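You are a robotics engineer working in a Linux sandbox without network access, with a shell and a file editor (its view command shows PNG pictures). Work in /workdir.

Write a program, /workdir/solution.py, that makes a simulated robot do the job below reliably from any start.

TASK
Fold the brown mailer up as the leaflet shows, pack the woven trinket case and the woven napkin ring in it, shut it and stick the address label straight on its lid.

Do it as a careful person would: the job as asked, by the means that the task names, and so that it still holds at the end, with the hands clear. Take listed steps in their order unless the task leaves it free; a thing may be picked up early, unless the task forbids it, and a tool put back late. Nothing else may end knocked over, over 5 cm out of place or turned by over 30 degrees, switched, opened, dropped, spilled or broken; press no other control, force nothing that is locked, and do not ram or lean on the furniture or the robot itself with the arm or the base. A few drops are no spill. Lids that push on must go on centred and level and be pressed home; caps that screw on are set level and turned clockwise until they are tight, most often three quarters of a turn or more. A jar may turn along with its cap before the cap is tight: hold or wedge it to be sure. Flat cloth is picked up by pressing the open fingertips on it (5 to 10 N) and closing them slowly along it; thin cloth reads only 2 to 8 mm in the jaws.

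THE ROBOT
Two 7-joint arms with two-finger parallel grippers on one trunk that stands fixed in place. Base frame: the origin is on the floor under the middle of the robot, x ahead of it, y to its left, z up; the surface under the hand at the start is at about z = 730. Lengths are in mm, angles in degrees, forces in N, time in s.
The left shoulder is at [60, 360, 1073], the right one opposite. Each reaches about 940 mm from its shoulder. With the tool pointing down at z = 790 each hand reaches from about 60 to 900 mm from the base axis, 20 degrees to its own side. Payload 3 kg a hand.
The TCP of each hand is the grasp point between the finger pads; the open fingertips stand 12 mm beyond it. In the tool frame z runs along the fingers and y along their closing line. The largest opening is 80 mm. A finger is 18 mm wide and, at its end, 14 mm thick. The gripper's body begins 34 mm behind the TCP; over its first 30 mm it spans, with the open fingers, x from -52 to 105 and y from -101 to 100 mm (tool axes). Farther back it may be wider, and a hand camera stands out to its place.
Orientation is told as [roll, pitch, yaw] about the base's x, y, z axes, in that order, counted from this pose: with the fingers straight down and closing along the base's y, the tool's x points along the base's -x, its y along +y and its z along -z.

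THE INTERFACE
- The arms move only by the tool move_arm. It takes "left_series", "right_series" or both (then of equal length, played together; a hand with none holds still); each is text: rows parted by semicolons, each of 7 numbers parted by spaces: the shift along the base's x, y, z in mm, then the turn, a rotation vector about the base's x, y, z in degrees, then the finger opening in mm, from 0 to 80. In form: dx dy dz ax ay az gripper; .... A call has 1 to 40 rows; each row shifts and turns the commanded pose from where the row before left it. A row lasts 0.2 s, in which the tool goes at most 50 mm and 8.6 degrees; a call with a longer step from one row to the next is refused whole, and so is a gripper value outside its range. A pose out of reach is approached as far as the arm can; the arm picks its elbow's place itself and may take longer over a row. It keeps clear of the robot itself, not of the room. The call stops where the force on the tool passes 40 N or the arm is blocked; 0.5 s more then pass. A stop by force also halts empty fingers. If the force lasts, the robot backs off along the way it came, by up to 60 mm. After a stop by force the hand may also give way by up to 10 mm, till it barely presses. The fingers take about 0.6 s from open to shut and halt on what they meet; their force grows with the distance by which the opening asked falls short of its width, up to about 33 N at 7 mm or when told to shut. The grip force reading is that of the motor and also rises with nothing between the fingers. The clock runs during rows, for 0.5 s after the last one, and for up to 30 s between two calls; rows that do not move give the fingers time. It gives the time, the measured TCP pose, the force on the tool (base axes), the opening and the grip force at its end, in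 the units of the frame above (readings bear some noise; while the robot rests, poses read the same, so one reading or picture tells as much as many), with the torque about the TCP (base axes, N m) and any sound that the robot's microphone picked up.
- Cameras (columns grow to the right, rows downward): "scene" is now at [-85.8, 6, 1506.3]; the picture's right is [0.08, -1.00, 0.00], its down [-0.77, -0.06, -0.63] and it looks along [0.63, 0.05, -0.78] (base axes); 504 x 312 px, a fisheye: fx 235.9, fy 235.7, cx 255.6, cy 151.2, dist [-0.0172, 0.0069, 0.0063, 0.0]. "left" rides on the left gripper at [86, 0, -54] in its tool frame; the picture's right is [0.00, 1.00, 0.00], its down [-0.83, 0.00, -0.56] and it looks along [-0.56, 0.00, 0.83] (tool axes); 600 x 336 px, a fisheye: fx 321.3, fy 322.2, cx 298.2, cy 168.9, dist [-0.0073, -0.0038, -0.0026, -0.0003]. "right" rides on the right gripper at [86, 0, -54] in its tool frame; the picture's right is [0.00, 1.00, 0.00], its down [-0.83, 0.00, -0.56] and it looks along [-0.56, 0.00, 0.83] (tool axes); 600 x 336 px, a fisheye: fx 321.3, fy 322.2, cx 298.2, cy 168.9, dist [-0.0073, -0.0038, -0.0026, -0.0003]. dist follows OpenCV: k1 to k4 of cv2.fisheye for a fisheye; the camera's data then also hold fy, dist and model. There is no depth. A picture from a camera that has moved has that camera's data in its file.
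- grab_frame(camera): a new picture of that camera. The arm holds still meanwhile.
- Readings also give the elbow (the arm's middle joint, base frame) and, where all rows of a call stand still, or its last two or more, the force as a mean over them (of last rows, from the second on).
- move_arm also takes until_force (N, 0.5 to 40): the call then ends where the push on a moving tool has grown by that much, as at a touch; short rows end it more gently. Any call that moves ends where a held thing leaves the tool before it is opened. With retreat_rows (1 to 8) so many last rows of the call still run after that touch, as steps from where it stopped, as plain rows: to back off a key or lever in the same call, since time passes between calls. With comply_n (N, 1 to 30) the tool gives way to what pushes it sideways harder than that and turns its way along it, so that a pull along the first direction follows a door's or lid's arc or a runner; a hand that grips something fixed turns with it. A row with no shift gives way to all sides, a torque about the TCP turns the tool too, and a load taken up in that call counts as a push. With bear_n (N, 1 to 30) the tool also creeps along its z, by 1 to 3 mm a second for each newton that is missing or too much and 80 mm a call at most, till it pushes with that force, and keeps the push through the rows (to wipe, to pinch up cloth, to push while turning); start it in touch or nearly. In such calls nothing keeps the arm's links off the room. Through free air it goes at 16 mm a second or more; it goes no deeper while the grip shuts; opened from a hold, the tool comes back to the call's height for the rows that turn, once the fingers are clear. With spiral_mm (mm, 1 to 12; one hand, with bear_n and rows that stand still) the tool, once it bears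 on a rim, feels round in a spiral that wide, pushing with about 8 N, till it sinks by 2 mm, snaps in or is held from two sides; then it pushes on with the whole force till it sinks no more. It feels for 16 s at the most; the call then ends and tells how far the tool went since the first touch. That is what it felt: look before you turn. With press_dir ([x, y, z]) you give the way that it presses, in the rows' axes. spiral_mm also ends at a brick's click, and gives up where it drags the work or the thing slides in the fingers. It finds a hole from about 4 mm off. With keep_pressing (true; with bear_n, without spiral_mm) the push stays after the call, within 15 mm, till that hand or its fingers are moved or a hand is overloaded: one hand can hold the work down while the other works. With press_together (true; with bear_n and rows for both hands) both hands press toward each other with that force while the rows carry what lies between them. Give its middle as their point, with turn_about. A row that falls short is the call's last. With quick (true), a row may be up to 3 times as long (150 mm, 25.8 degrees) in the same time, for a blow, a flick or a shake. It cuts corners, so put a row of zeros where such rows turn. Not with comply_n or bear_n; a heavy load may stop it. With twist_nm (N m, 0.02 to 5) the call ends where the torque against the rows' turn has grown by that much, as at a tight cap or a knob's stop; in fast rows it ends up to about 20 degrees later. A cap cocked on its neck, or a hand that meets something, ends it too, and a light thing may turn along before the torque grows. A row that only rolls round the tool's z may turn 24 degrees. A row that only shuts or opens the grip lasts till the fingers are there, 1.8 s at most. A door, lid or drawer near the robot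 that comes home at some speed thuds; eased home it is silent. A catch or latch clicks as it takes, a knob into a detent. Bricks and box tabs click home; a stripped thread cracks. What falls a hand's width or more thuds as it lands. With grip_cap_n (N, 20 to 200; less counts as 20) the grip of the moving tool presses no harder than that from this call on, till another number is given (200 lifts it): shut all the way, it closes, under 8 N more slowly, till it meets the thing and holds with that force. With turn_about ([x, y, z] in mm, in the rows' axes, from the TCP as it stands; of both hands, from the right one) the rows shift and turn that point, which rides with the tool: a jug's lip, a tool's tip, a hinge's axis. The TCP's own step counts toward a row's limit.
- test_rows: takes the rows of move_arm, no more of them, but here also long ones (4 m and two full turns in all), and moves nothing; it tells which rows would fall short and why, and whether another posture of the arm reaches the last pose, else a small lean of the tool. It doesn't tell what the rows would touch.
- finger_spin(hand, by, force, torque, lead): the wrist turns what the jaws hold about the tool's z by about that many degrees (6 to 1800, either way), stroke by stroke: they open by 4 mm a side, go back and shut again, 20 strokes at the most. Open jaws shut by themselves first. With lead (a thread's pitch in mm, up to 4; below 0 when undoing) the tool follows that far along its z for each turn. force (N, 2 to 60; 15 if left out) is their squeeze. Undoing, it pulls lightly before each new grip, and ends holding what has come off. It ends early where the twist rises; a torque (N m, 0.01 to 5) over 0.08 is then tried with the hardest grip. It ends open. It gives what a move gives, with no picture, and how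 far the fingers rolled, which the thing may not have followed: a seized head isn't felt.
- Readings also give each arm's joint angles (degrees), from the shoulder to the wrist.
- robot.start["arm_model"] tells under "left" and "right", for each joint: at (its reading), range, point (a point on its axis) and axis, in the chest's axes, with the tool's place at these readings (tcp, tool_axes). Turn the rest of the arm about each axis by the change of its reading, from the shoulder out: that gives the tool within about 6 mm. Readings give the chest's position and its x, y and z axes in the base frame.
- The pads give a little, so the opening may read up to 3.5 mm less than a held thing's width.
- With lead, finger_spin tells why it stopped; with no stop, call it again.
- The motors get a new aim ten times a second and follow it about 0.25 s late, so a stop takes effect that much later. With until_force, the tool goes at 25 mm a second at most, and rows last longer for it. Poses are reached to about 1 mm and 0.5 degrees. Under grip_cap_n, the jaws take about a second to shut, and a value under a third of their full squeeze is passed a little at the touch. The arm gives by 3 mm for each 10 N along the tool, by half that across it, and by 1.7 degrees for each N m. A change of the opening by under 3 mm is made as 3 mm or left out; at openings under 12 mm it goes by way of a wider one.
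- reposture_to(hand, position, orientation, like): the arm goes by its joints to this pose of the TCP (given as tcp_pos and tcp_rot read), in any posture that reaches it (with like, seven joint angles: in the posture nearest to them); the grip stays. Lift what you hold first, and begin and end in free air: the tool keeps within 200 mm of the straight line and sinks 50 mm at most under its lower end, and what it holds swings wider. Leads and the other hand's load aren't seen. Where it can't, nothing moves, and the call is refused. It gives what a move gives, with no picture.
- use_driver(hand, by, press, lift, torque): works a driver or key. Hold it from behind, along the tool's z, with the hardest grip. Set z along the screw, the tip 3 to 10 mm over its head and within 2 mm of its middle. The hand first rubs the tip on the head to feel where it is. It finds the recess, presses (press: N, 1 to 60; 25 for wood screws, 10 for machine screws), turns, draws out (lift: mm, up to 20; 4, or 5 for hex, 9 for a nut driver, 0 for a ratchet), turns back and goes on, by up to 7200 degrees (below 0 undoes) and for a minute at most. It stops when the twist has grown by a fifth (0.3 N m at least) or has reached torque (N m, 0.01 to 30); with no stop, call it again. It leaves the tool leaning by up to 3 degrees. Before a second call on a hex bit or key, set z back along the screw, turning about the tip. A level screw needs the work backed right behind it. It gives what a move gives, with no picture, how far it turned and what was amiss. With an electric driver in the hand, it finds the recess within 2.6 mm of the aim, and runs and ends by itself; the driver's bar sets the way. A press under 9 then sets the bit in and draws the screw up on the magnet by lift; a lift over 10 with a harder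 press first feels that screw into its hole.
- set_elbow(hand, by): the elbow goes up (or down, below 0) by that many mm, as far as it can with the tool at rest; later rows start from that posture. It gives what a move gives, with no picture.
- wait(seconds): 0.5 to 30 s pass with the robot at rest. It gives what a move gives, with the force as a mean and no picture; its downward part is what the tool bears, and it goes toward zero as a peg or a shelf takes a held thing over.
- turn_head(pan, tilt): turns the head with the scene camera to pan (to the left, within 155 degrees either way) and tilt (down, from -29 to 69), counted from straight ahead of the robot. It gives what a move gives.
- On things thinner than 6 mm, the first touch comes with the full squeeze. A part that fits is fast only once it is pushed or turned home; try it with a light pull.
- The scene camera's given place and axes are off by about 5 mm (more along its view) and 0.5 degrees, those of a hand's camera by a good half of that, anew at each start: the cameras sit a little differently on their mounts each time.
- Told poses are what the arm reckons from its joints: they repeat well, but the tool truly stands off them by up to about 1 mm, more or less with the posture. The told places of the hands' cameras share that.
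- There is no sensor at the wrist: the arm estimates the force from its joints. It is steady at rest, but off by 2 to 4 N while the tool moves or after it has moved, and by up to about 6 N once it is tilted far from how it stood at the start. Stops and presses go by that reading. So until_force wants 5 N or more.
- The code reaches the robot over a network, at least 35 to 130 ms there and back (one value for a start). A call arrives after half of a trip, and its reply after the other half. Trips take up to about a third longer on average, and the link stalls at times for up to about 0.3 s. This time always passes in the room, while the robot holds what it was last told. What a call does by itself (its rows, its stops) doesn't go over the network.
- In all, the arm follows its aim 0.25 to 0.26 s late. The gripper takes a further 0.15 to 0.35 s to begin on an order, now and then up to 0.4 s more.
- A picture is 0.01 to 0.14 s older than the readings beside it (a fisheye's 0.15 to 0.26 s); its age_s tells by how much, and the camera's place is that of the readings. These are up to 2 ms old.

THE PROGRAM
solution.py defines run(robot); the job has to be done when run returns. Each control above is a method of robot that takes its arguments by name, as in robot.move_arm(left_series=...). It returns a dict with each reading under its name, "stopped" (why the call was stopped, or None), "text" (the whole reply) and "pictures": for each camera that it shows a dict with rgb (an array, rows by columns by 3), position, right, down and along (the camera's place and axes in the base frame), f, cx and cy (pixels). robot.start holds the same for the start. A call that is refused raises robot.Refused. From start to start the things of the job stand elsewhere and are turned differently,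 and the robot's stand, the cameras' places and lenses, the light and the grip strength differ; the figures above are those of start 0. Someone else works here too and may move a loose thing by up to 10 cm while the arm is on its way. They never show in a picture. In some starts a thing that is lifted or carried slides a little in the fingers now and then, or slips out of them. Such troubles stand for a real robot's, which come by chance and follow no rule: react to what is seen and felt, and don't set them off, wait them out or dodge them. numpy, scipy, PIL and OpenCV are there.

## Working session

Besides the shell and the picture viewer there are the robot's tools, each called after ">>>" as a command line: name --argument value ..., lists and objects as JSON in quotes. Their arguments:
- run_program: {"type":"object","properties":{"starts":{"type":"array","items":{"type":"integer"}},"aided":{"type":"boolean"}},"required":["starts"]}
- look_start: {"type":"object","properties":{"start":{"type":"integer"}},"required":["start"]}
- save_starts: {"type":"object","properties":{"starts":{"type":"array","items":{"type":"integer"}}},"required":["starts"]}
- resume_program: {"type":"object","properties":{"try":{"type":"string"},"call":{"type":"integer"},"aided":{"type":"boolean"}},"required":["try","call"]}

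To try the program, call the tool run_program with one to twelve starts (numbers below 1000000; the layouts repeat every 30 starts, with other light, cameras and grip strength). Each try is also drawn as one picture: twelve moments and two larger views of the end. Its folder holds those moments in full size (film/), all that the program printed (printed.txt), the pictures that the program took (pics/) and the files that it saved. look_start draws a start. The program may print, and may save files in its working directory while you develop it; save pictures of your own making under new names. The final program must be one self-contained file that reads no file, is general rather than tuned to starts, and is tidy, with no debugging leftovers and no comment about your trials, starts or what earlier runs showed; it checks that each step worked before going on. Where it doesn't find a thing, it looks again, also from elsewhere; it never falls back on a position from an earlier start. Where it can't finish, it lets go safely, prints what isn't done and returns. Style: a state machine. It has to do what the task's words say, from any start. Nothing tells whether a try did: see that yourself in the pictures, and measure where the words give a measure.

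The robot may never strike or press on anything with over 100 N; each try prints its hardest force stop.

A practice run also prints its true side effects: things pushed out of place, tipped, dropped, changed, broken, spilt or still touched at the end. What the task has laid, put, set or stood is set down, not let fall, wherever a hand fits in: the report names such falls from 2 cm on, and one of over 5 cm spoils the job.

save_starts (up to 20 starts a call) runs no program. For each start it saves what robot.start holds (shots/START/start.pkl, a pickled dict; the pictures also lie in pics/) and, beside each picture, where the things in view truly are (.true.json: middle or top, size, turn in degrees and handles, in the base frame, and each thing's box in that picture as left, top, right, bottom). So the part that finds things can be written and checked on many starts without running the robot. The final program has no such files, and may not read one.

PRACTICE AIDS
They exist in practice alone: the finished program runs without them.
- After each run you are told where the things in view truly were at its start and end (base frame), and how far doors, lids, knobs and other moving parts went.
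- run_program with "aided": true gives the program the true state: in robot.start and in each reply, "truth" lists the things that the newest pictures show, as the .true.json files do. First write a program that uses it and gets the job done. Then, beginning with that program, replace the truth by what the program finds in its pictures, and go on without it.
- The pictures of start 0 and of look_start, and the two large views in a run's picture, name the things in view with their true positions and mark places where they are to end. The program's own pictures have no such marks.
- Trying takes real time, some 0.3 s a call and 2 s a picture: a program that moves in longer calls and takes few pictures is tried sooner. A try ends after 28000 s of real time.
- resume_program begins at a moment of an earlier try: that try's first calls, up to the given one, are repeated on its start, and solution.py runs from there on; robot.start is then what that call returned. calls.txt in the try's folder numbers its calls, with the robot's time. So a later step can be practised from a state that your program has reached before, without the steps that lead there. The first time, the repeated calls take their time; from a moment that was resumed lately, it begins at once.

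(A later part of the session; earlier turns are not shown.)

>>> run_program --starts '[101,109,93,107,108,113,102,111,97,105]'

```text
start 101: the program ran to its end; ended at 808 s after 451 calls; force stops 0; side effects: none; picture: runs/090_start101/film.png
truly, at the start (base frame, mm): brown mailer middle [487.0, -50.0, 731.0], turned -93.0 degrees; woven trinket case middle [639.0, 194.0, 741.0], turned 121.0 degrees; brown mailer inside top [491.0, -50.0, 733.0], turned -93.0 degrees; woven napkin ring middle [647.0, 286.0, 740.0], turned -92.0 degrees; address label middle [522.0, -322.0, 805.0], turned -113.0 degrees; brown mailer right inner wall middle [476.0, -234.0, 731.0], turned to -0.0 degrees (shut 90.0, open 0.0); brown mailer right wall top middle [478.0, -203.0, 731.0], turned to -0.0 degrees (shut 90.0, open 0.0); brown mailer right outer wall middle [479.0, -171.0, 731.0], turned to -0.0 degrees (shut 90.0, open 0.0); label feeder middle [561.0, -339.0, 767.0], turned -113.0 degrees; brown mailer right front ear middle [402.0, -157.0, 731.0], turned to -0.0 degrees (shut 90.0, open 0.0); brown mailer right back ear middle [558.0, -166.0, 731.0], turned to 0.0 degrees (shut 90.0, open 0.0); leaflet middle [859.0, 99.0, 863.0], turned -88.0 degrees; brown mailer left inner wall middle [498.0, 135.0, 731.0], turned to -0.0 degrees (shut 90.0, open 0.0); brown mailer right lid wing middle [639.0, -161.0, 731.0], turned to 0.0 degrees (shut 90.0, open 0.0); brown mailer front wall middle [407.0, -45.0, 731.0], turned to 0.0 degrees (shut 90.0, open 0.0); brown mailer left lid wing middle [651.0, 44.0, 731.0], turned to 0.0 degrees (shut 90.0, open 0.0)
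truly, at the end (base frame, mm): address label middle [494.0, 108.0, 788.0], turned -89.0 degrees; label feeder middle [561.0, -339.0, 767.0], turned -113.0 degrees; brown mailer left wall top middle [492.0, 225.0, 788.0], turned to 90.9 degrees (shut 90.0, open 0.0); brown mailer left outer wall middle [492.0, 228.0, 760.0], turned to 89.5 degrees (shut 90.0, open 0.0); brown mailer left inner wall middle [492.0, 221.0, 761.0], turned to 88.3 degrees (shut 90.0, open 0.0); brown mailer lid middle [494.0, 135.0, 786.0], turned to 91.5 degrees (shut 90.0, open 0.0); brown mailer back wall middle [544.0, 136.0, 760.0], turned to 91.2 degrees (shut 90.0, open 0.0); brown mailer tuck flap middle [445.0, 134.0, 759.0], turned to 88.0 degrees (shut 90.0, open 0.0); brown mailer front wall middle [442.0, 134.0, 760.0], turned to 89.3 degrees (shut 90.0, open 0.0)
truly, parts that move: brown mailer right inner wall turns from 90 (shut) to 0 (open) degrees: -0 at the start, -0 to 110.6 on the way, 87.9 at the end; brown mailer right wall top turns from 90 (shut) to 0 (open) degrees: -0 at the start, -0 to 98.1 on the way, 91.4 at the end; brown mailer right outer wall turns from 90 (shut) to 0 (open) degrees: -0 at the start, -0 to 90.5 on the way, 89.5 at the end; brown mailer right front ear turns from 90 (shut) to 0 (open) degrees: -0 at the start, -0 to 155.4 on the way, 89.4 at the end; brown mailer right back ear turns from 90 (shut) to 0 (open) degrees: 0 at the start, 0 to 148.9 on the way, 89.4 at the end; brown mailer left inner wall turns from 90 (shut) to 0 (open) degrees: -0 at the start, -0 to 117.5 on the way, 88.3 at the end; brown mailer right lid wing turns from 90 (shut) to 0 (open) degrees: 0 at the start, -0.5 to 172 on the way, 89.3 at the end; brown mailer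 front wall turns from 90 (shut) to 0 (open) degrees: 0 at the start, 0 to 90.4 on the way, 89.3 at the end
The mailer is packed and labelled.

start 109: the program ran to its end; ended at 708 s after 417 calls; force stops 0; side effects: none; picture: runs/090_start109/film.png
truly, at the start (base frame, mm): brown mailer middle [419.0, -54.0, 731.0], turned -117.0 degrees; woven trinket case middle [623.0, 129.0, 741.0], turned -9.0 degrees; brown mailer inside top [422.0, -56.0, 733.0], turned -117.0 degrees; woven napkin ring middle [674.0, 37.0, 740.0], turned -81.0 degrees; address label middle [586.0, -322.0, 805.0], turned -119.0 degrees; label feeder middle [623.0, -343.0, 767.0], turned -119.0 degrees; leaflet middle [848.0, 26.0, 863.0], turned -85.0 degrees; brown mailer right lid wing middle [515.0, -217.0, 731.0], turned to 0.0 degrees (shut 90.0, open 0.0); brown mailer left inner wall middle [501.0, 111.0, 731.0], turned to -0.0 degrees (shut 90.0, open 0.0); brown mailer tuck flap middle [627.0, -158.0, 731.0], turned to -0.0 degrees (shut 90.0, open 0.0); brown mailer lid middle [561.0, -125.0, 731.0], turned to -0.0 degrees (shut 90.0, open 0.0); brown mailer right back ear middle [439.0, -190.0, 731.0], turned to 0.0 degrees (shut 90.0, open 0.0); brown mailer left wall top middle [488.0, 83.0, 731.0], turned to -0.0 degrees (shut 90.0, open 0.0); brown mailer left back ear middle [539.0, 11.0, 731.0], turned to 0.0 degrees (shut 90.0, open 0.0); brown mailer back wall middle [491.0, -90.0, 731.0], turned to -0.0 degrees (shut 90.0, open 0.0); brown mailer left outer wall middle [473.0, 55.0, 731.0], turned to -0.0 degrees (shut 90.0, open 0.0)
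truly, at the end (base frame, mm): address label middle [488.0, 82.0, 788.0], turned -91.0 degrees; label feeder middle [623.0, -343.0, 767.0], turned -119.0 degrees; brown mailer left wall top middle [477.0, 195.0, 789.0], turned to 90.0 degrees (shut 90.0, open 0.0); brown mailer left outer wall middle [478.0, 198.0, 760.0], turned to 89.5 degrees (shut 90.0, open 0.0); brown mailer left lid wing middle [478.0, 186.0, 766.0], turned to 91.1 degrees (shut 90.0, open 0.0); brown mailer left inner wall middle [477.0, 191.0, 761.0], turned to 89.2 degrees (shut 90.0, open 0.0); brown mailer lid middle [477.0, 105.0, 786.0], turned to 91.5 degrees (shut 90.0, open 0.0); brown mailer back wall middle [528.0, 104.0, 760.0], turned to 91.2 degrees (shut 90.0, open 0.0); brown mailer tuck flap middle [428.0, 105.0, 759.0], turned to 88.0 degrees (shut 90.0, open 0.0); brown mailer front wall middle [425.0, 105.0, 760.0], turned to 89.3 degrees (shut 90.0, open 0.0)
truly, parts that move: brown mailer right lid wing turns from 90 (shut) to 0 (open) degrees: 0 at the start, -1.1 to 172 on the way, 92.6 at the end; brown mailer left inner wall turns from 90 (shut) to 0 (open) degrees: -0 at the start, -0 to 119.5 on the way, 89.2 at the end; brown mailer tuck flap turns from 90 (shut) to 0 (open) degrees: -0 at the start, -0 to 138.2 on the way, 88 at the end; brown mailer lid turns from 90 (shut) to 0 (open) degrees: -0 at the start, -1.9 to 91.5 on the way, 91.5 at the end; brown mailer right back ear turns from 90 (shut) to 0 (open) degrees: 0 at the start, 0 to 146.8 on the way, 89.4 at the end; brown mailer left wall top turns from 90 (shut) to 0 (open) degrees: -0 at the start, -0 to 91.7 on the way, 90 at the end; brown mailer left back ear turns from 90 (shut) to 0 (open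) degrees: 0 at the start, -1.6 to 147.8 on the way, 89.4 at the end; brown mailer back wall turns from 90 (shut) to 0 (open) degrees: -0 at the start, -0 to 138.8 on the way, 91.2 at the end
The mailer is packed and labelled.

start 93: the program ran to its end; ended at 702 s after 419 calls; force stops 0; side effects: none; picture: runs/090_start93/film.png
truly, at the start (base frame, mm): brown mailer middle [368.0, -38.0, 731.0], turned -101.0 degrees; woven trinket case middle [431.0, 275.0, 741.0], turned 37.0 degrees; brown mailer inside top [372.0, -39.0, 733.0], turned -101.0 degrees; woven napkin ring middle [586.0, 223.0, 740.0], turned -129.0 degrees; address label middle [477.0, -337.0, 805.0], turned -108.0 degrees; label feeder middle [518.0, -350.0, 767.0], turned -108.0 degrees; brown mailer right lid wing middle [505.0, -170.0, 731.0], turned to 0.0 degrees (shut 90.0, open 0.0); brown mailer tuck flap middle [597.0, -83.0, 731.0], turned to -0.0 degrees (shut 90.0, open 0.0); brown mailer left inner wall middle [404.0, 143.0, 731.0], turned to -0.0 degrees (shut 90.0, open 0.0); leaflet middle [791.0, -52.0, 863.0], turned -96.0 degrees; brown mailer left wall top middle [398.0, 113.0, 731.0], turned to -0.0 degrees (shut 90.0, open 0.0); brown mailer lid middle [524.0, -69.0, 731.0], turned to -0.0 degrees (shut 90.0, open 0.0); brown mailer left back ear middle [467.0, 57.0, 731.0], turned to 0.0 degrees (shut 90.0, open 0.0); brown mailer right back ear middle [424.0, -164.0, 731.0], turned to 0.0 degrees (shut 90.0, open 0.0); brown mailer left lid wing middle [544.0, 32.0, 731.0], turned to 0.0 degrees (shut 90.0, open 0.0); brown mailer left outer wall middle [392.0, 81.0, 731.0], turned to -0.0 degrees (shut 90.0, open 0.0)
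truly, at the end (base frame, mm): address label middle [508.0, 111.0, 788.0], turned -90.0 degrees; label feeder middle [518.0, -350.0, 767.0], turned -108.0 degrees; brown mailer left wall top middle [505.0, 227.0, 789.0], turned to 90.1 degrees (shut 90.0, open 0.0); brown mailer left outer wall middle [505.0, 230.0, 760.0], turned to 89.5 degrees (shut 90.0, open 0.0); brown mailer left inner wall middle [505.0, 223.0, 761.0], turned to 89.2 degrees (shut 90.0, open 0.0); brown mailer lid middle [505.0, 137.0, 786.0], turned to 91.5 degrees (shut 90.0, open 0.0); brown mailer back wall middle [556.0, 137.0, 760.0], turned to 91.2 degrees (shut 90.0, open 0.0); brown mailer front wall middle [453.0, 137.0, 760.0], turned to 89.3 degrees (shut 90.0, open 0.0); brown mailer tuck flap middle [456.0, 137.0, 759.0], turned to 88.1 degrees (shut 90.0, open 0.0)
truly, parts that move: brown mailer right lid wing turns from 90 (shut) to 0 (open) degrees: 0 at the start, -0.1 to 172 on the way, 90 at the end; brown mailer tuck flap turns from 90 (shut) to 0 (open) degrees: -0 at the start, -0 to 126.7 on the way, 88.1 at the end; brown mailer left inner wall turns from 90 (shut) to 0 (open) degrees: -0 at the start, -0 to 119.8 on the way, 89.2 at the end; brown mailer left wall top turns from 90 (shut) to 0 (open) degrees: -0 at the start, -0 to 91.6 on the way, 90.1 at the end; brown mailer lid turns from 90 (shut) to 0 (open) degrees: -0 at the start, -1.8 to 91.5 on the way, 91.5 at the end; brown mailer left back ear turns from 90 (shut) to 0 (open) degrees: 0 at the start, -1.7 to 147.3 on the way, 89.4 at the end; brown mailer right back ear turns from 90 (shut) to 0 (open) degrees: 0 at the start, 0 to 149.5 on the way, 89.4 at the end; brown mailer left lid wing turns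 from 90 (shut) to 0 (open) degrees: 0 at the start, -0.5 to 172 on the way, 91.2 at the end
The mailer is packed and labelled.

start 107: the program ran to its end; ended at 413 s after 254 calls; force stops 0; side effects: none; picture: runs/090_start107/film.png
truly, at the start (base frame, mm): brown mailer middle [429.0, 20.0, 731.0], turned -110.0 degrees; woven trinket case middle [578.0, 261.0, 741.0], turned -82.0 degrees; brown mailer inside top [432.0, 19.0, 733.0], turned -110.0 degrees; woven napkin ring middle [471.0, 399.0, 740.0], turned -64.0 degrees; address label middle [529.0, -264.0, 805.0], turned -105.0 degrees; label feeder middle [570.0, -275.0, 767.0], turned -105.0 degrees; leaflet middle [805.0, -45.0, 863.0], turned -95.0 degrees; brown mailer right lid wing middle [542.0, -131.0, 731.0], turned to 0.0 degrees (shut 90.0, open 0.0); brown mailer tuck flap middle [647.0, -61.0, 731.0], turned to -0.0 degrees (shut 90.0, open 0.0); brown mailer left inner wall middle [493.0, 194.0, 731.0], turned to -0.0 degrees (shut 90.0, open 0.0); brown mailer lid middle [577.0, -35.0, 731.0], turned to -0.0 degrees (shut 90.0, open 0.0); brown mailer right back ear middle [463.0, -112.0, 731.0], turned to 0.0 degrees (shut 90.0, open 0.0); brown mailer left wall top middle [482.0, 165.0, 731.0], turned to -0.0 degrees (shut 90.0, open 0.0); brown mailer left front ear middle [394.0, 153.0, 731.0], turned to -0.0 degrees (shut 90.0, open 0.0); brown mailer left outer wall middle [471.0, 135.0, 731.0], turned to -0.0 degrees (shut 90.0, open 0.0); brown mailer back wall middle [504.0, -8.0, 731.0], turned to -0.0 degrees (shut 90.0, open 0.0)
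truly, at the end (base frame, mm): brown mailer middle [512.0, 211.0, 731.0], turned -89.0 degrees; woven trinket case middle [678.0, 400.0, 741.0], turned -81.0 degrees; brown mailer inside top [516.0, 211.0, 733.0], turned -89.0 degrees; woven napkin ring middle [399.0, 443.0, 740.0], turned -69.0 degrees; address label middle [529.0, -264.0, 805.0], turned -105.0 degrees; brown mailer left lid wing middle [565.0, 314.0, 839.0], turned to -0.9 degrees (shut 90.0, open 0.0); brown mailer tuck flap middle [566.0, 211.0, 913.0], turned to 0.0 degrees (shut 90.0, open 0.0); brown mailer left wall top middle [511.0, 301.0, 788.0], turned to 91.2 degrees (shut 90.0, open 0.0); brown mailer left outer wall middle [511.0, 304.0, 760.0], turned to 89.5 degrees (shut 90.0, open 0.0); brown mailer lid middle [565.0, 211.0, 838.0], turned to 0.6 degrees (shut 90.0, open 0.0); brown mailer left inner wall middle [512.0, 297.0, 761.0], turned to 88.1 degrees (shut 90.0, open 0.0); brown mailer left back ear middle [541.0, 301.0, 759.0], turned to 89.4 degrees (shut 90.0, open 0.0); brown mailer left front ear middle [481.0, 301.0, 760.0], turned to 89.4 degrees (shut 90.0, open 0.0); label feeder middle [570.0, -275.0, 767.0], turned -105.0 degrees; brown mailer back wall middle [564.0, 211.0, 760.0], turned to 88.9 degrees (shut 90.0, open 0.0); brown mailer front wall middle [459.0, 210.0, 760.0], turned to 87.1 degrees (shut 90.0, open 0.0)
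truly, parts that move: brown mailer right lid wing turns from 90 (shut) to 0 (open) degrees: 0 at the start, 0 to 1 on the way, 1 at the end; brown mailer tuck flap turns from 90 (shut) to 0 (open) degrees: -0 at the start, -0 to -0 on the way, 0 at the end; brown mailer left inner wall turns from 90 (shut) to 0 (open) degrees: -0 at the start, -0 to 119.6 on the way, 88.1 at the end; brown mailer lid turns from 90 (shut) to 0 (open) degrees: -0 at the start, -0.1 to 5.2 on the way, 0.6 at the end; brown mailer right back ear turns from 90 (shut) to 0 (open) degrees: 0 at the start, 0 to 149.2 on the way, 87.5 at the end; brown mailer left wall top turns from 90 (shut) to 0 (open) degrees: -0 at the start, -0 to 91.7 on the way, 91.2 at the end; brown mailer left front ear turns from 90 (shut) to 0 (open) degrees: -0 at the start, -0 to 159.6 on the way, 89.4 at the end; brown mailer left outer wall turns from 90 (shut) to 0 (open) degrees: -0 at the start, -2.7 to 90.7 on the way, 89.5 at the end
right_wall: the inner wall isn't folded in
right_wall: the side flap can't be made out
right_wall: the side flap can't be made out
right_wall: the side flap can't be made out
right_wall: the side flap can't be made out
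Not done: folding the mailer up, packing, shutting the lid, sticking the label on

start 108: the program ran to its end; ended at 868 s after 525 calls; force stops 0; side effects: none; picture: runs/090_start108/film.png
truly, at the start (base frame, mm): brown mailer middle [432.0, -3.0, 731.0], turned 26.0 degrees; woven trinket case middle [529.0, 282.0, 741.0], turned 152.0 degrees; brown mailer inside top [430.0, 0.0, 733.0], turned 26.0 degrees; woven napkin ring middle [748.0, 223.0, 740.0], turned 14.0 degrees; address label middle [561.0, -226.0, 805.0], turned -121.0 degrees; label feeder middle [598.0, -248.0, 767.0], turned -121.0 degrees; brown mailer right lid wing middle [453.0, 185.0, 731.0], turned to 0.0 degrees (shut 90.0, open 0.0); brown mailer tuck flap middle [328.0, 206.0, 731.0], turned to -0.0 degrees (shut 90.0, open 0.0); brown mailer right back ear middle [498.0, 117.0, 731.0], turned to 0.0 degrees (shut 90.0, open 0.0); brown mailer lid middle [362.0, 139.0, 731.0], turned to -0.0 degrees (shut 90.0, open 0.0); brown mailer back wall middle [396.0, 69.0, 731.0], turned to -0.0 degrees (shut 90.0, open 0.0); brown mailer right wall top middle [570.0, 65.0, 731.0], turned to -0.0 degrees (shut 90.0, open 0.0); brown mailer right inner wall middle [598.0, 79.0, 731.0], turned to -0.0 degrees (shut 90.0, open 0.0); brown mailer right outer wall middle [541.0, 51.0, 731.0], turned to -0.0 degrees (shut 90.0, open 0.0); brown mailer right front ear middle [568.0, -24.0, 731.0], turned to -0.0 degrees (shut 90.0, open 0.0); brown mailer front wall middle [467.0, -75.0, 731.0], turned to 0.0 degrees (shut 90.0, open 0.0)
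truly, at the end (base frame, mm): address label middle [554.0, 114.0, 788.0], turned -90.0 degrees; brown mailer left wall top middle [553.0, 230.0, 788.0], turned to 90.6 degrees (shut 90.0, open 0.0); label feeder middle [598.0, -248.0, 767.0], turned -121.0 degrees; brown mailer left outer wall middle [553.0, 233.0, 760.0], turned to 89.5 degrees (shut 90.0, open 0.0); brown mailer left inner wall middle [553.0, 226.0, 761.0], turned to 88.6 degrees (shut 90.0, open 0.0); brown mailer lid middle [553.0, 140.0, 786.0], turned to 91.5 degrees (shut 90.0, open 0.0); brown mailer front wall middle [501.0, 140.0, 760.0], turned to 89.3 degrees (shut 90.0, open 0.0); brown mailer tuck flap middle [504.0, 140.0, 759.0], turned to 88.0 degrees (shut 90.0, open 0.0); brown mailer back wall middle [604.0, 139.0, 760.0], turned to 91.2 degrees (shut 90.0, open 0.0)
truly, parts that move: brown mailer right lid wing turns from 90 (shut) to 0 (open) degrees: 0 at the start, -1.3 to 172 on the way, 91.4 at the end; brown mailer tuck flap turns from 90 (shut) to 0 (open) degrees: -0 at the start, -0.3 to 129.7 on the way, 88 at the end; brown mailer right back ear turns from 90 (shut) to 0 (open) degrees: 0 at the start, 0 to 147.5 on the way, 89.4 at the end; brown mailer lid turns from 90 (shut) to 0 (open) degrees: -0 at the start, -1.8 to 91.5 on the way, 91.5 at the end; brown mailer back wall turns from 90 (shut) to 0 (open) degrees: -0 at the start, -0 to 138.8 on the way, 91.2 at the end; brown mailer right wall top turns from 90 (shut) to 0 (open) degrees: -0 at the start, -0 to 98.4 on the way, 90.2 at the end; brown mailer right inner wall turns from 90 (shut) to 0 (open) degrees: -0 at the start, -0 to 110 on the way, 89.1 at the end; brown mailer right outer wall turns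 from 90 (shut) to 0 (open) degrees: -0 at the start, -0 to 90.5 on the way, 89.5 at the end
make_room: the trinket case slipped out
The mailer is packed and labelled.

start 113: the program ran to its end; ended at 252 s after 231 calls; force stops 0; side effects: none; picture: runs/090_start113/film.png
truly, at the start (base frame, mm): brown mailer middle [376.0, 154.0, 731.0], turned -90.0 degrees; woven trinket case middle [546.0, 373.0, 741.0], turned 39.0 degrees; brown mailer inside top [380.0, 154.0, 733.0], turned -90.0 degrees; woven napkin ring middle [648.0, 365.0, 740.0], turned -64.0 degrees; address label middle [435.0, -253.0, 805.0], turned -105.0 degrees; brown mailer left inner wall middle [375.0, 338.0, 731.0], turned to 0.0 degrees (shut 90.0, open 0.0); brown mailer right inner wall middle [377.0, -31.0, 731.0], turned to 0.0 degrees (shut 90.0, open 0.0); brown mailer right back ear middle [455.0, 41.0, 731.0], turned to 0.0 degrees (shut 90.0, open 0.0); brown mailer left wall top middle [375.0, 307.0, 731.0], turned to -0.0 degrees (shut 90.0, open 0.0); brown mailer right wall top middle [377.0, 0.0, 731.0], turned to -0.0 degrees (shut 90.0, open 0.0); brown mailer right lid wing middle [535.0, 51.0, 731.0], turned to 0.0 degrees (shut 90.0, open 0.0); label feeder middle [477.0, -265.0, 767.0], turned -105.0 degrees; brown mailer right outer wall middle [376.0, 32.0, 731.0], turned to -0.0 degrees (shut 90.0, open 0.0); brown mailer left back ear middle [454.0, 266.0, 731.0], turned to 0.0 degrees (shut 90.0, open 0.0); brown mailer left outer wall middle [375.0, 276.0, 731.0], turned to -0.0 degrees (shut 90.0, open 0.0); brown mailer left lid wing middle [534.0, 257.0, 731.0], turned to 0.0 degrees (shut 90.0, open 0.0)
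truly, at the end (base frame, mm): brown mailer middle [523.0, 209.0, 731.0], turned -92.0 degrees; woven trinket case middle [658.0, 480.0, 741.0], turned 40.0 degrees; brown mailer inside top [527.0, 209.0, 733.0], turned -92.0 degrees; woven napkin ring middle [659.0, 402.0, 740.0], turned -66.0 degrees; address label middle [435.0, -253.0, 805.0], turned -105.0 degrees; brown mailer left lid wing middle [620.0, 308.0, 830.0], turned to 0.2 degrees (shut 90.0, open 0.0); brown mailer left inner wall middle [531.0, 394.0, 732.0], turned to -0.0 degrees (shut 90.0, open 0.0); brown mailer tuck flap middle [645.0, 204.0, 899.0], turned to 0.0 degrees (shut 90.0, open 0.0); brown mailer left front ear middle [459.0, 324.0, 752.0], turned to 0.0 degrees (shut 90.0, open 0.0); brown mailer left back ear middle [590.0, 319.0, 756.0], turned to 0.1 degrees (shut 90.0, open 0.0); brown mailer left wall top middle [529.0, 363.0, 732.0], turned to 0.0 degrees (shut 90.0, open 0.0); brown mailer left outer wall middle [528.0, 331.0, 732.0], turned to 0.2 degrees (shut 90.0, open 0.0); label feeder middle [477.0, -265.0, 767.0], turned -105.0 degrees; brown mailer lid middle [616.0, 205.0, 830.0], turned to 0.0 degrees (shut 90.0, open 0.0); brown mailer back wall middle [586.0, 207.0, 758.0], turned to 67.1 degrees (shut 90.0, open 0.0); brown mailer front wall middle [453.0, 212.0, 753.0], turned to 49.4 degrees (shut 90.0, open 0.0)
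truly, parts that move: brown mailer left inner wall turns from 90 (shut) to 0 (open) degrees: 0 at the start, 0 to 0 on the way, -0 at the end; brown mailer right inner wall turns from 90 (shut) to 0 (open) degrees: 0 at the start, 0 to 0 on the way, -0 at the end; brown mailer right back ear turns from 90 (shut) to 0 (open) degrees: 0 at the start, 0 to 146.1 on the way, 85.6 at the end; brown mailer left wall top turns from 90 (shut) to 0 (open) degrees: -0 at the start, -0 to 0.1 on the way, 0 at the end; brown mailer right wall top turns from 90 (shut) to 0 (open) degrees: -0 at the start, -0 to -0 on the way, -0 at the end; brown mailer right lid wing turns from 90 (shut) to 0 (open) degrees: 0 at the start, 0 to 0.7 on the way, 0.2 at the end; brown mailer right outer wall turns from 90 (shut) to 0 (open) degrees: -0 at the start, -0 to 0.5 on the way, 0.2 at the end; brown mailer left back ear turns from 90 (shut) to 0 (open) degrees: 0 at the start, -1.5 to 0.1 on the way, 0.1 at the end
left_ears: out of reach, approached as far as the arm can: row 3 (row 3: the arm would meet the other arm; short by 9.0 mm and 0.0
left_ears: out of reach, approached as far as the arm can: row 3 (row 3: the arm would meet the other arm; short by 9.0 mm and 0.0
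left_ears: out of reach, approached as far as the arm can: row 3 (row 3: the arm would meet the other arm; short by 10.0 mm and 0.0
left_ears: out of reach, approached as far as the arm can: row 3 (row 3: the arm would meet the other arm; short by 9.0 mm and 0.0
left_ears: out of reach, approached as far as the arm can: row 3 (row 3: the arm would meet the other arm; short by 8.0 mm and 0.0
Not done: folding the mailer up, packing, shutting the lid, sticking the label on

start 102: the program ran to its end; ended at 767 s after 457 calls; force stops 0; side effects: none; picture: runs/090_start102/film.png
truly, at the start (base frame, mm): brown mailer middle [509.0, 83.0, 731.0], turned 164.0 degrees; woven trinket case middle [654.0, 246.0, 741.0], turned -92.0 degrees; brown mailer inside top [508.0, 79.0, 733.0], turned 164.0 degrees; woven napkin ring middle [568.0, 240.0, 740.0], turned -71.0 degrees; address label middle [641.0, -255.0, 805.0], turned -115.0 degrees; label feeder middle [679.0, -273.0, 767.0], turned -115.0 degrees; brown mailer left lid wing middle [564.0, -98.0, 731.0], turned to 0.0 degrees (shut 90.0, open 0.0); brown mailer left back ear middle [595.0, -24.0, 731.0], turned to 0.0 degrees (shut 90.0, open 0.0); brown mailer tuck flap middle [444.0, -141.0, 731.0], turned to -0.0 degrees (shut 90.0, open 0.0); brown mailer lid middle [465.0, -69.0, 731.0], turned to -0.0 degrees (shut 90.0, open 0.0); brown mailer left wall top middle [657.0, 40.0, 731.0], turned to -0.0 degrees (shut 90.0, open 0.0); brown mailer back wall middle [487.0, 6.0, 731.0], turned to -0.0 degrees (shut 90.0, open 0.0); brown mailer left inner wall middle [687.0, 31.0, 731.0], turned to -0.0 degrees (shut 90.0, open 0.0); brown mailer left outer wall middle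 [626.0, 49.0, 731.0], turned to -0.0 degrees (shut 90.0, open 0.0); brown mailer right front ear middle [423.0, 190.0, 731.0], turned to -0.0 degrees (shut 90.0, open 0.0); brown mailer right lid wing middle [366.0, -41.0, 731.0], turned to 0.0 degrees (shut 90.0, open 0.0)
truly, at the end (base frame, mm): address label middle [422.0, 35.0, 788.0], turned -91.0 degrees; label feeder middle [679.0, -273.0, 767.0], turned -115.0 degrees; brown mailer left wall top middle [420.0, 152.0, 789.0], turned to 90.5 degrees (shut 90.0, open 0.0); brown mailer left outer wall middle [420.0, 155.0, 760.0], turned to 89.5 degrees (shut 90.0, open 0.0); brown mailer left inner wall middle [419.0, 148.0, 761.0], turned to 88.8 degrees (shut 90.0, open 0.0); brown mailer left lid wing middle [420.0, 143.0, 766.0], turned to 91.5 degrees (shut 90.0, open 0.0)
truly, parts that move: brown mailer left lid wing turns from 90 (shut) to 0 (open) degrees: 0 at the start, -1.3 to 172 on the way, 91.5 at the end; brown mailer left back ear turns from 90 (shut) to 0 (open) degrees: 0 at the start, -1.7 to 148.4 on the way, 89.4 at the end; brown mailer tuck flap turns from 90 (shut) to 0 (open) degrees: -0 at the start, -0 to 133.2 on the way, 88 at the end; brown mailer lid turns from 90 (shut) to 0 (open) degrees: -0 at the start, -2 to 91.5 on the way, 91.5 at the end; brown mailer left wall top turns from 90 (shut) to 0 (open) degrees: -0 at the start, -0 to 91.8 on the way, 90.5 at the end; brown mailer back wall turns from 90 (shut) to 0 (open) degrees: -0 at the start, -0 to 138.8 on the way, 91.2 at the end; brown mailer left inner wall turns from 90 (shut) to 0 (open) degrees: -0 at the start, -0 to 119.8 on the way, 88.8 at the end; brown mailer left outer wall turns from 90 (shut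) to 0 (open) degrees: -0 at the start, -2.4 to 90.6 on the way, 89.5 at the end
The mailer is packed and labelled.

start 111: the program ran to its end; ended at 877 s after 527 calls; force stops 0; side effects: none; picture: runs/090_start111/film.png
truly, at the start (base frame, mm): brown mailer middle [545.0, -71.0, 731.0], turned 62.0 degrees; woven trinket case middle [464.0, 148.0, 741.0], turned -40.0 degrees; brown mailer inside top [541.0, -69.0, 733.0], turned 62.0 degrees; woven napkin ring middle [624.0, 256.0, 740.0], turned -25.0 degrees; address label middle [499.0, -373.0, 805.0], turned -90.0 degrees; label feeder middle [542.0, -373.0, 767.0], turned -90.0 degrees; brown mailer left front ear middle [561.0, -207.0, 731.0], turned to -0.0 degrees (shut 90.0, open 0.0); brown mailer left inner wall middle [458.0, -234.0, 731.0], turned to -0.0 degrees (shut 90.0, open 0.0); brown mailer left wall top middle [472.0, -206.0, 731.0], turned to -0.0 degrees (shut 90.0, open 0.0); brown mailer left outer wall middle [487.0, -178.0, 731.0], turned to -0.0 degrees (shut 90.0, open 0.0); brown mailer right inner wall middle [632.0, 93.0, 731.0], turned to 0.0 degrees (shut 90.0, open 0.0); brown mailer right wall top middle [617.0, 65.0, 731.0], turned to 0.0 degrees (shut 90.0, open 0.0); brown mailer right outer wall middle [602.0, 37.0, 731.0], turned to -0.0 degrees (shut 90.0, open 0.0); brown mailer right back ear middle [528.0, 66.0, 731.0], turned to 0.0 degrees (shut 90.0, open 0.0); brown mailer front wall middle [615.0, -108.0, 731.0], turned to 0.0 degrees (shut 90.0, open 0.0); brown mailer left back ear middle [422.0, -133.0, 731.0], turned to 0.0 degrees (shut 90.0, open 0.0)
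truly, at the end (base frame, mm): address label middle [507.0, 86.0, 788.0], turned -86.0 degrees; label feeder middle [542.0, -373.0, 767.0], turned -91.0 degrees; brown mailer left wall top middle [501.0, 206.0, 788.0], turned to 90.5 degrees (shut 90.0, open 0.0); brown mailer left outer wall middle [501.0, 209.0, 760.0], turned to 89.5 degrees (shut 90.0, open 0.0); brown mailer left lid wing middle [502.0, 197.0, 766.0], turned to 91.4 degrees (shut 90.0, open 0.0); brown mailer left inner wall middle [501.0, 202.0, 761.0], turned to 88.8 degrees (shut 90.0, open 0.0); brown mailer lid middle [501.0, 116.0, 786.0], turned to 91.5 degrees (shut 90.0, open 0.0); brown mailer back wall middle [552.0, 116.0, 760.0], turned to 91.2 degrees (shut 90.0, open 0.0); brown mailer front wall middle [449.0, 115.0, 760.0], turned to 89.3 degrees (shut 90.0, open 0.0); brown mailer tuck flap middle [452.0, 115.0, 759.0], turned to 88.0 degrees (shut 90.0, open 0.0); leaflet middle [848.0, -211.0, 863.0], turned -91.0 degrees
truly, parts that move: brown mailer left front ear turns from 90 (shut) to 0 (open) degrees: -0 at the start, -0 to 150.7 on the way, 89.4 at the end; brown mailer left inner wall turns from 90 (shut) to 0 (open) degrees: -0 at the start, -0 to 119.8 on the way, 88.8 at the end; brown mailer left wall top turns from 90 (shut) to 0 (open) degrees: -0 at the start, -0 to 91.7 on the way, 90.5 at the end; brown mailer left outer wall turns from 90 (shut) to 0 (open) degrees: -0 at the start, -2.5 to 90.5 on the way, 89.5 at the end; brown mailer right inner wall turns from 90 (shut) to 0 (open) degrees: 0 at the start, 0 to 109.2 on the way, 87.4 at the end; brown mailer right wall top turns from 90 (shut) to 0 (open) degrees: 0 at the start, 0 to 98 on the way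, 91.8 at the end; brown mailer right outer wall turns from 90 (shut) to 0 (open) degrees: -0 at the start, -0 to 90.5 on the way, 89.5 at the end; brown mailer right back ear turns from 90 (shut) to 0 (open) degrees: 0 at the start, 0 to 147.4 on the way, 89.5 at the end
The mailer is packed and labelled.

start 97: the program ran to its end; ended at 745 s after 437 calls; force stops 0; side effects: none; picture: runs/090_start97/film.png
truly, at the start (base frame, mm): brown mailer middle [469.0, -28.0, 731.0], turned -87.0 degrees; woven trinket case middle [650.0, 278.0, 741.0], turned 180.0 degrees; brown mailer inside top [473.0, -27.0, 733.0], turned -87.0 degrees; woven napkin ring middle [660.0, 369.0, 740.0], turned 125.0 degrees; address label middle [711.0, -253.0, 805.0], turned -53.0 degrees; brown mailer right outer wall middle [476.0, -149.0, 731.0], turned to -0.0 degrees (shut 90.0, open 0.0); brown mailer right back ear middle [554.0, -135.0, 731.0], turned to 0.0 degrees (shut 90.0, open 0.0); brown mailer right wall top middle [478.0, -181.0, 731.0], turned to -0.0 degrees (shut 90.0, open 0.0); brown mailer right inner wall middle [480.0, -212.0, 731.0], turned to 0.0 degrees (shut 90.0, open 0.0); brown mailer left inner wall middle [459.0, 157.0, 731.0], turned to 0.0 degrees (shut 90.0, open 0.0); brown mailer back wall middle [549.0, -23.0, 731.0], turned to -0.0 degrees (shut 90.0, open 0.0); brown mailer right front ear middle [397.0, -144.0, 731.0], turned to -0.0 degrees (shut 90.0, open 0.0); brown mailer right lid wing middle [634.0, -121.0, 731.0], turned to 0.0 degrees (shut 90.0, open 0.0); brown mailer left wall top middle [461.0, 126.0, 731.0], turned to -0.0 degrees (shut 90.0, open 0.0); brown mailer left back ear middle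 [541.0, 89.0, 731.0], turned to 0.0 degrees (shut 90.0, open 0.0); brown mailer left outer wall middle [462.0, 94.0, 731.0], turned to -0.0 degrees (shut 90.0, open 0.0)
truly, at the end (base frame, mm): address label middle [496.0, 82.0, 788.0], turned -90.0 degrees; brown mailer left wall top middle [495.0, 201.0, 789.0], turned to 90.5 degrees (shut 90.0, open 0.0); brown mailer left outer wall middle [495.0, 204.0, 760.0], turned to 89.5 degrees (shut 90.0, open 0.0); brown mailer left inner wall middle [495.0, 197.0, 761.0], turned to 88.8 degrees (shut 90.0, open 0.0); label feeder middle [745.0, -227.0, 767.0], turned -53.0 degrees; brown mailer lid middle [495.0, 111.0, 786.0], turned to 91.5 degrees (shut 90.0, open 0.0); brown mailer back wall middle [545.0, 110.0, 760.0], turned to 91.2 degrees (shut 90.0, open 0.0); brown mailer front wall middle [442.0, 111.0, 760.0], turned to 89.3 degrees (shut 90.0, open 0.0); brown mailer tuck flap middle [445.0, 111.0, 759.0], turned to 88.0 degrees (shut 90.0, open 0.0)
truly, parts that move: brown mailer right outer wall turns from 90 (shut) to 0 (open) degrees: -0 at the start, -0 to 90.5 on the way, 89.5 at the end; brown mailer right back ear turns from 90 (shut) to 0 (open) degrees: 0 at the start, 0 to 150.6 on the way, 89.4 at the end; brown mailer right wall top turns from 90 (shut) to 0 (open) degrees: -0 at the start, -0 to 98.1 on the way, 91.6 at the end; brown mailer right inner wall turns from 90 (shut) to 0 (open) degrees: 0 at the start, 0 to 110.7 on the way, 87.7 at the end; brown mailer left inner wall turns from 90 (shut) to 0 (open) degrees: 0 at the start, 0 to 119.7 on the way, 88.8 at the end; brown mailer back wall turns from 90 (shut) to 0 (open) degrees: -0 at the start, -0 to 138.4 on the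 way, 91.2 at the end; brown mailer right front ear turns from 90 (shut) to 0 (open) degrees: -0 at the start, -0 to 156.1 on the way, 89.4 at the end; brown mailer right lid wing turns from 90 (shut) to 0 (open) degrees: 0 at the start, -0.4 to 172 on the way, 88.9 at the end
pack: the jaws missed the napkin ring
The mailer is packed and labelled.

start 105: the program ran to its end; ended at 861 s after 522 calls; force stops 0; side effects: none; picture: runs/090_start105/film.png
truly, at the start (base frame, mm): brown mailer middle [509.0, -19.0, 731.0], turned 63.0 degrees; woven trinket case middle [516.0, 403.0, 741.0], turned -109.0 degrees; brown mailer inside top [506.0, -17.0, 733.0], turned 63.0 degrees; woven napkin ring middle [384.0, 353.0, 740.0], turned 18.0 degrees; address label middle [602.0, -240.0, 805.0], turned -85.0 degrees; label feeder middle [644.0, -237.0, 767.0], turned -85.0 degrees; leaflet middle [846.0, -5.0, 863.0], turned -91.0 degrees; brown mailer front wall middle [580.0, -55.0, 731.0], turned to 0.0 degrees (shut 90.0, open 0.0); brown mailer left front ear middle [528.0, -154.0, 731.0], turned to -0.0 degrees (shut 90.0, open 0.0); brown mailer right inner wall middle [594.0, 146.0, 731.0], turned to -0.0 degrees (shut 90.0, open 0.0); brown mailer right front ear middle [631.0, 45.0, 731.0], turned to -0.0 degrees (shut 90.0, open 0.0); brown mailer right wall top middle [580.0, 118.0, 731.0], turned to -0.0 degrees (shut 90.0, open 0.0); brown mailer left outer wall middle [454.0, -127.0, 731.0], turned to -0.0 degrees (shut 90.0, open 0.0); brown mailer right back ear middle [491.0, 117.0, 731.0], turned to 0.0 degrees (shut 90.0, open 0.0); brown mailer right outer wall middle [565.0, 90.0, 731.0], turned to -0.0 degrees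 (shut 90.0, open 0.0); brown mailer left wall top middle [439.0, -156.0, 731.0], turned to -0.0 degrees (shut 90.0, open 0.0)
truly, at the end (base frame, mm): address label middle [504.0, 140.0, 788.0], turned -89.0 degrees; brown mailer left wall top middle [496.0, 256.0, 789.0], turned to 89.4 degrees (shut 90.0, open 0.0); brown mailer left outer wall middle [496.0, 259.0, 760.0], turned to 89.5 degrees (shut 90.0, open 0.0); brown mailer left lid wing middle [497.0, 247.0, 766.0], turned to 91.0 degrees (shut 90.0, open 0.0); brown mailer left inner wall middle [496.0, 252.0, 761.0], turned to 89.8 degrees (shut 90.0, open 0.0); label feeder middle [644.0, -237.0, 767.0], turned -85.0 degrees; brown mailer lid middle [498.0, 166.0, 786.0], turned to 91.5 degrees (shut 90.0, open 0.0); brown mailer back wall middle [548.0, 166.0, 760.0], turned to 91.2 degrees (shut 90.0, open 0.0); brown mailer front wall middle [445.0, 165.0, 760.0], turned to 89.3 degrees (shut 90.0, open 0.0); brown mailer tuck flap middle [448.0, 165.0, 759.0], turned to 88.0 degrees (shut 90.0, open 0.0); brown mailer right wall top middle [499.0, 75.0, 788.0], turned to 91.0 degrees (shut 90.0, open 0.0); brown mailer right lid wing middle [500.0, 84.0, 765.0], turned to 90.0 degrees (shut 90.0, open 0.0); brown mailer right inner wall middle [499.0, 79.0, 761.0], turned to 88.3 degrees (shut 90.0, open 0.0)
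truly, parts that move: brown mailer front wall turns from 90 (shut) to 0 (open) degrees: 0 at the start, 0 to 90.2 on the way, 89.3 at the end; brown mailer left front ear turns from 90 (shut) to 0 (open) degrees: -0 at the start, -0 to 153.1 on the way, 89.4 at the end; brown mailer right inner wall turns from 90 (shut) to 0 (open) degrees: -0 at the start, -0 to 110.6 on the way, 88.3 at the end; brown mailer right front ear turns from 90 (shut) to 0 (open) degrees: -0 at the start, -0 to 154.3 on the way, 89.4 at the end; brown mailer right wall top turns from 90 (shut) to 0 (open) degrees: -0 at the start, -0 to 98 on the way, 91 at the end; brown mailer left outer wall turns from 90 (shut) to 0 (open) degrees: -0 at the start, -2.4 to 90.5 on the way, 89.5 at the end; brown mailer right back ear turns from 90 (shut) to 0 (open) degrees: 0 at the start, 0 to 147.6 on the way, 89.4 at the end; brown mailer right outer wall turns from 90 (shut) to 0 (open) degrees: -0 at the start, -0 to 90.5 on the way, 89.5 at the end
The mailer is packed and labelled.
```

```bash
cd /workdir; ls runs | tail -15; cat runs/090_start107/printed.txt; cat runs/090_start113/printed.txt; wc -l fin/p*.py
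```

```text
088_start69
089_start40
089_start54
089_start57
089_start59
090_start101
090_start102
090_start105
090_start107
090_start108
090_start109
090_start111
090_start113
090_start93
090_start97
right_wall: the inner wall isn't folded in
right_wall: the side flap can't be made out
right_wall: the side flap can't be made out
right_wall: the side flap can't be made out
right_wall: the side flap can't be made out
Not done: folding the mailer up, packing, shutting the lid, sticking the label on
left_ears: out of reach, approached as far as the arm can: row 3 (row 3: the arm would meet the other arm; short by 9.0 mm and 0.0
left_ears: out of reach, approached as far as the arm can: row 3 (row 3: the arm would meet the other arm; short by 9.0 mm and 0.0
left_ears: out of reach, approached as far as the arm can: row 3 (row 3: the arm would meet the other arm; short by 10.0 mm and 0.0
left_ears: out of reach, approached as far as the arm can: row 3 (row 3: the arm would meet the other arm; short by 9.0 mm and 0.0
left_ears: out of reach, approached as far as the arm can: row 3 (row 3: the arm would meet the other arm; short by 8.0 mm and 0.0
Not done: folding the mailer up, packing, shutting the lid, sticking the label on
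  177 fin/p1.py
  278 fin/p2.py
  358 fin/p3.py
  324 fin/p4.py
  233 fin/p5.py
  648 fin/p6.py
   31 fin/probe1.py
   30 fin/probe2.py
 2079 total
```

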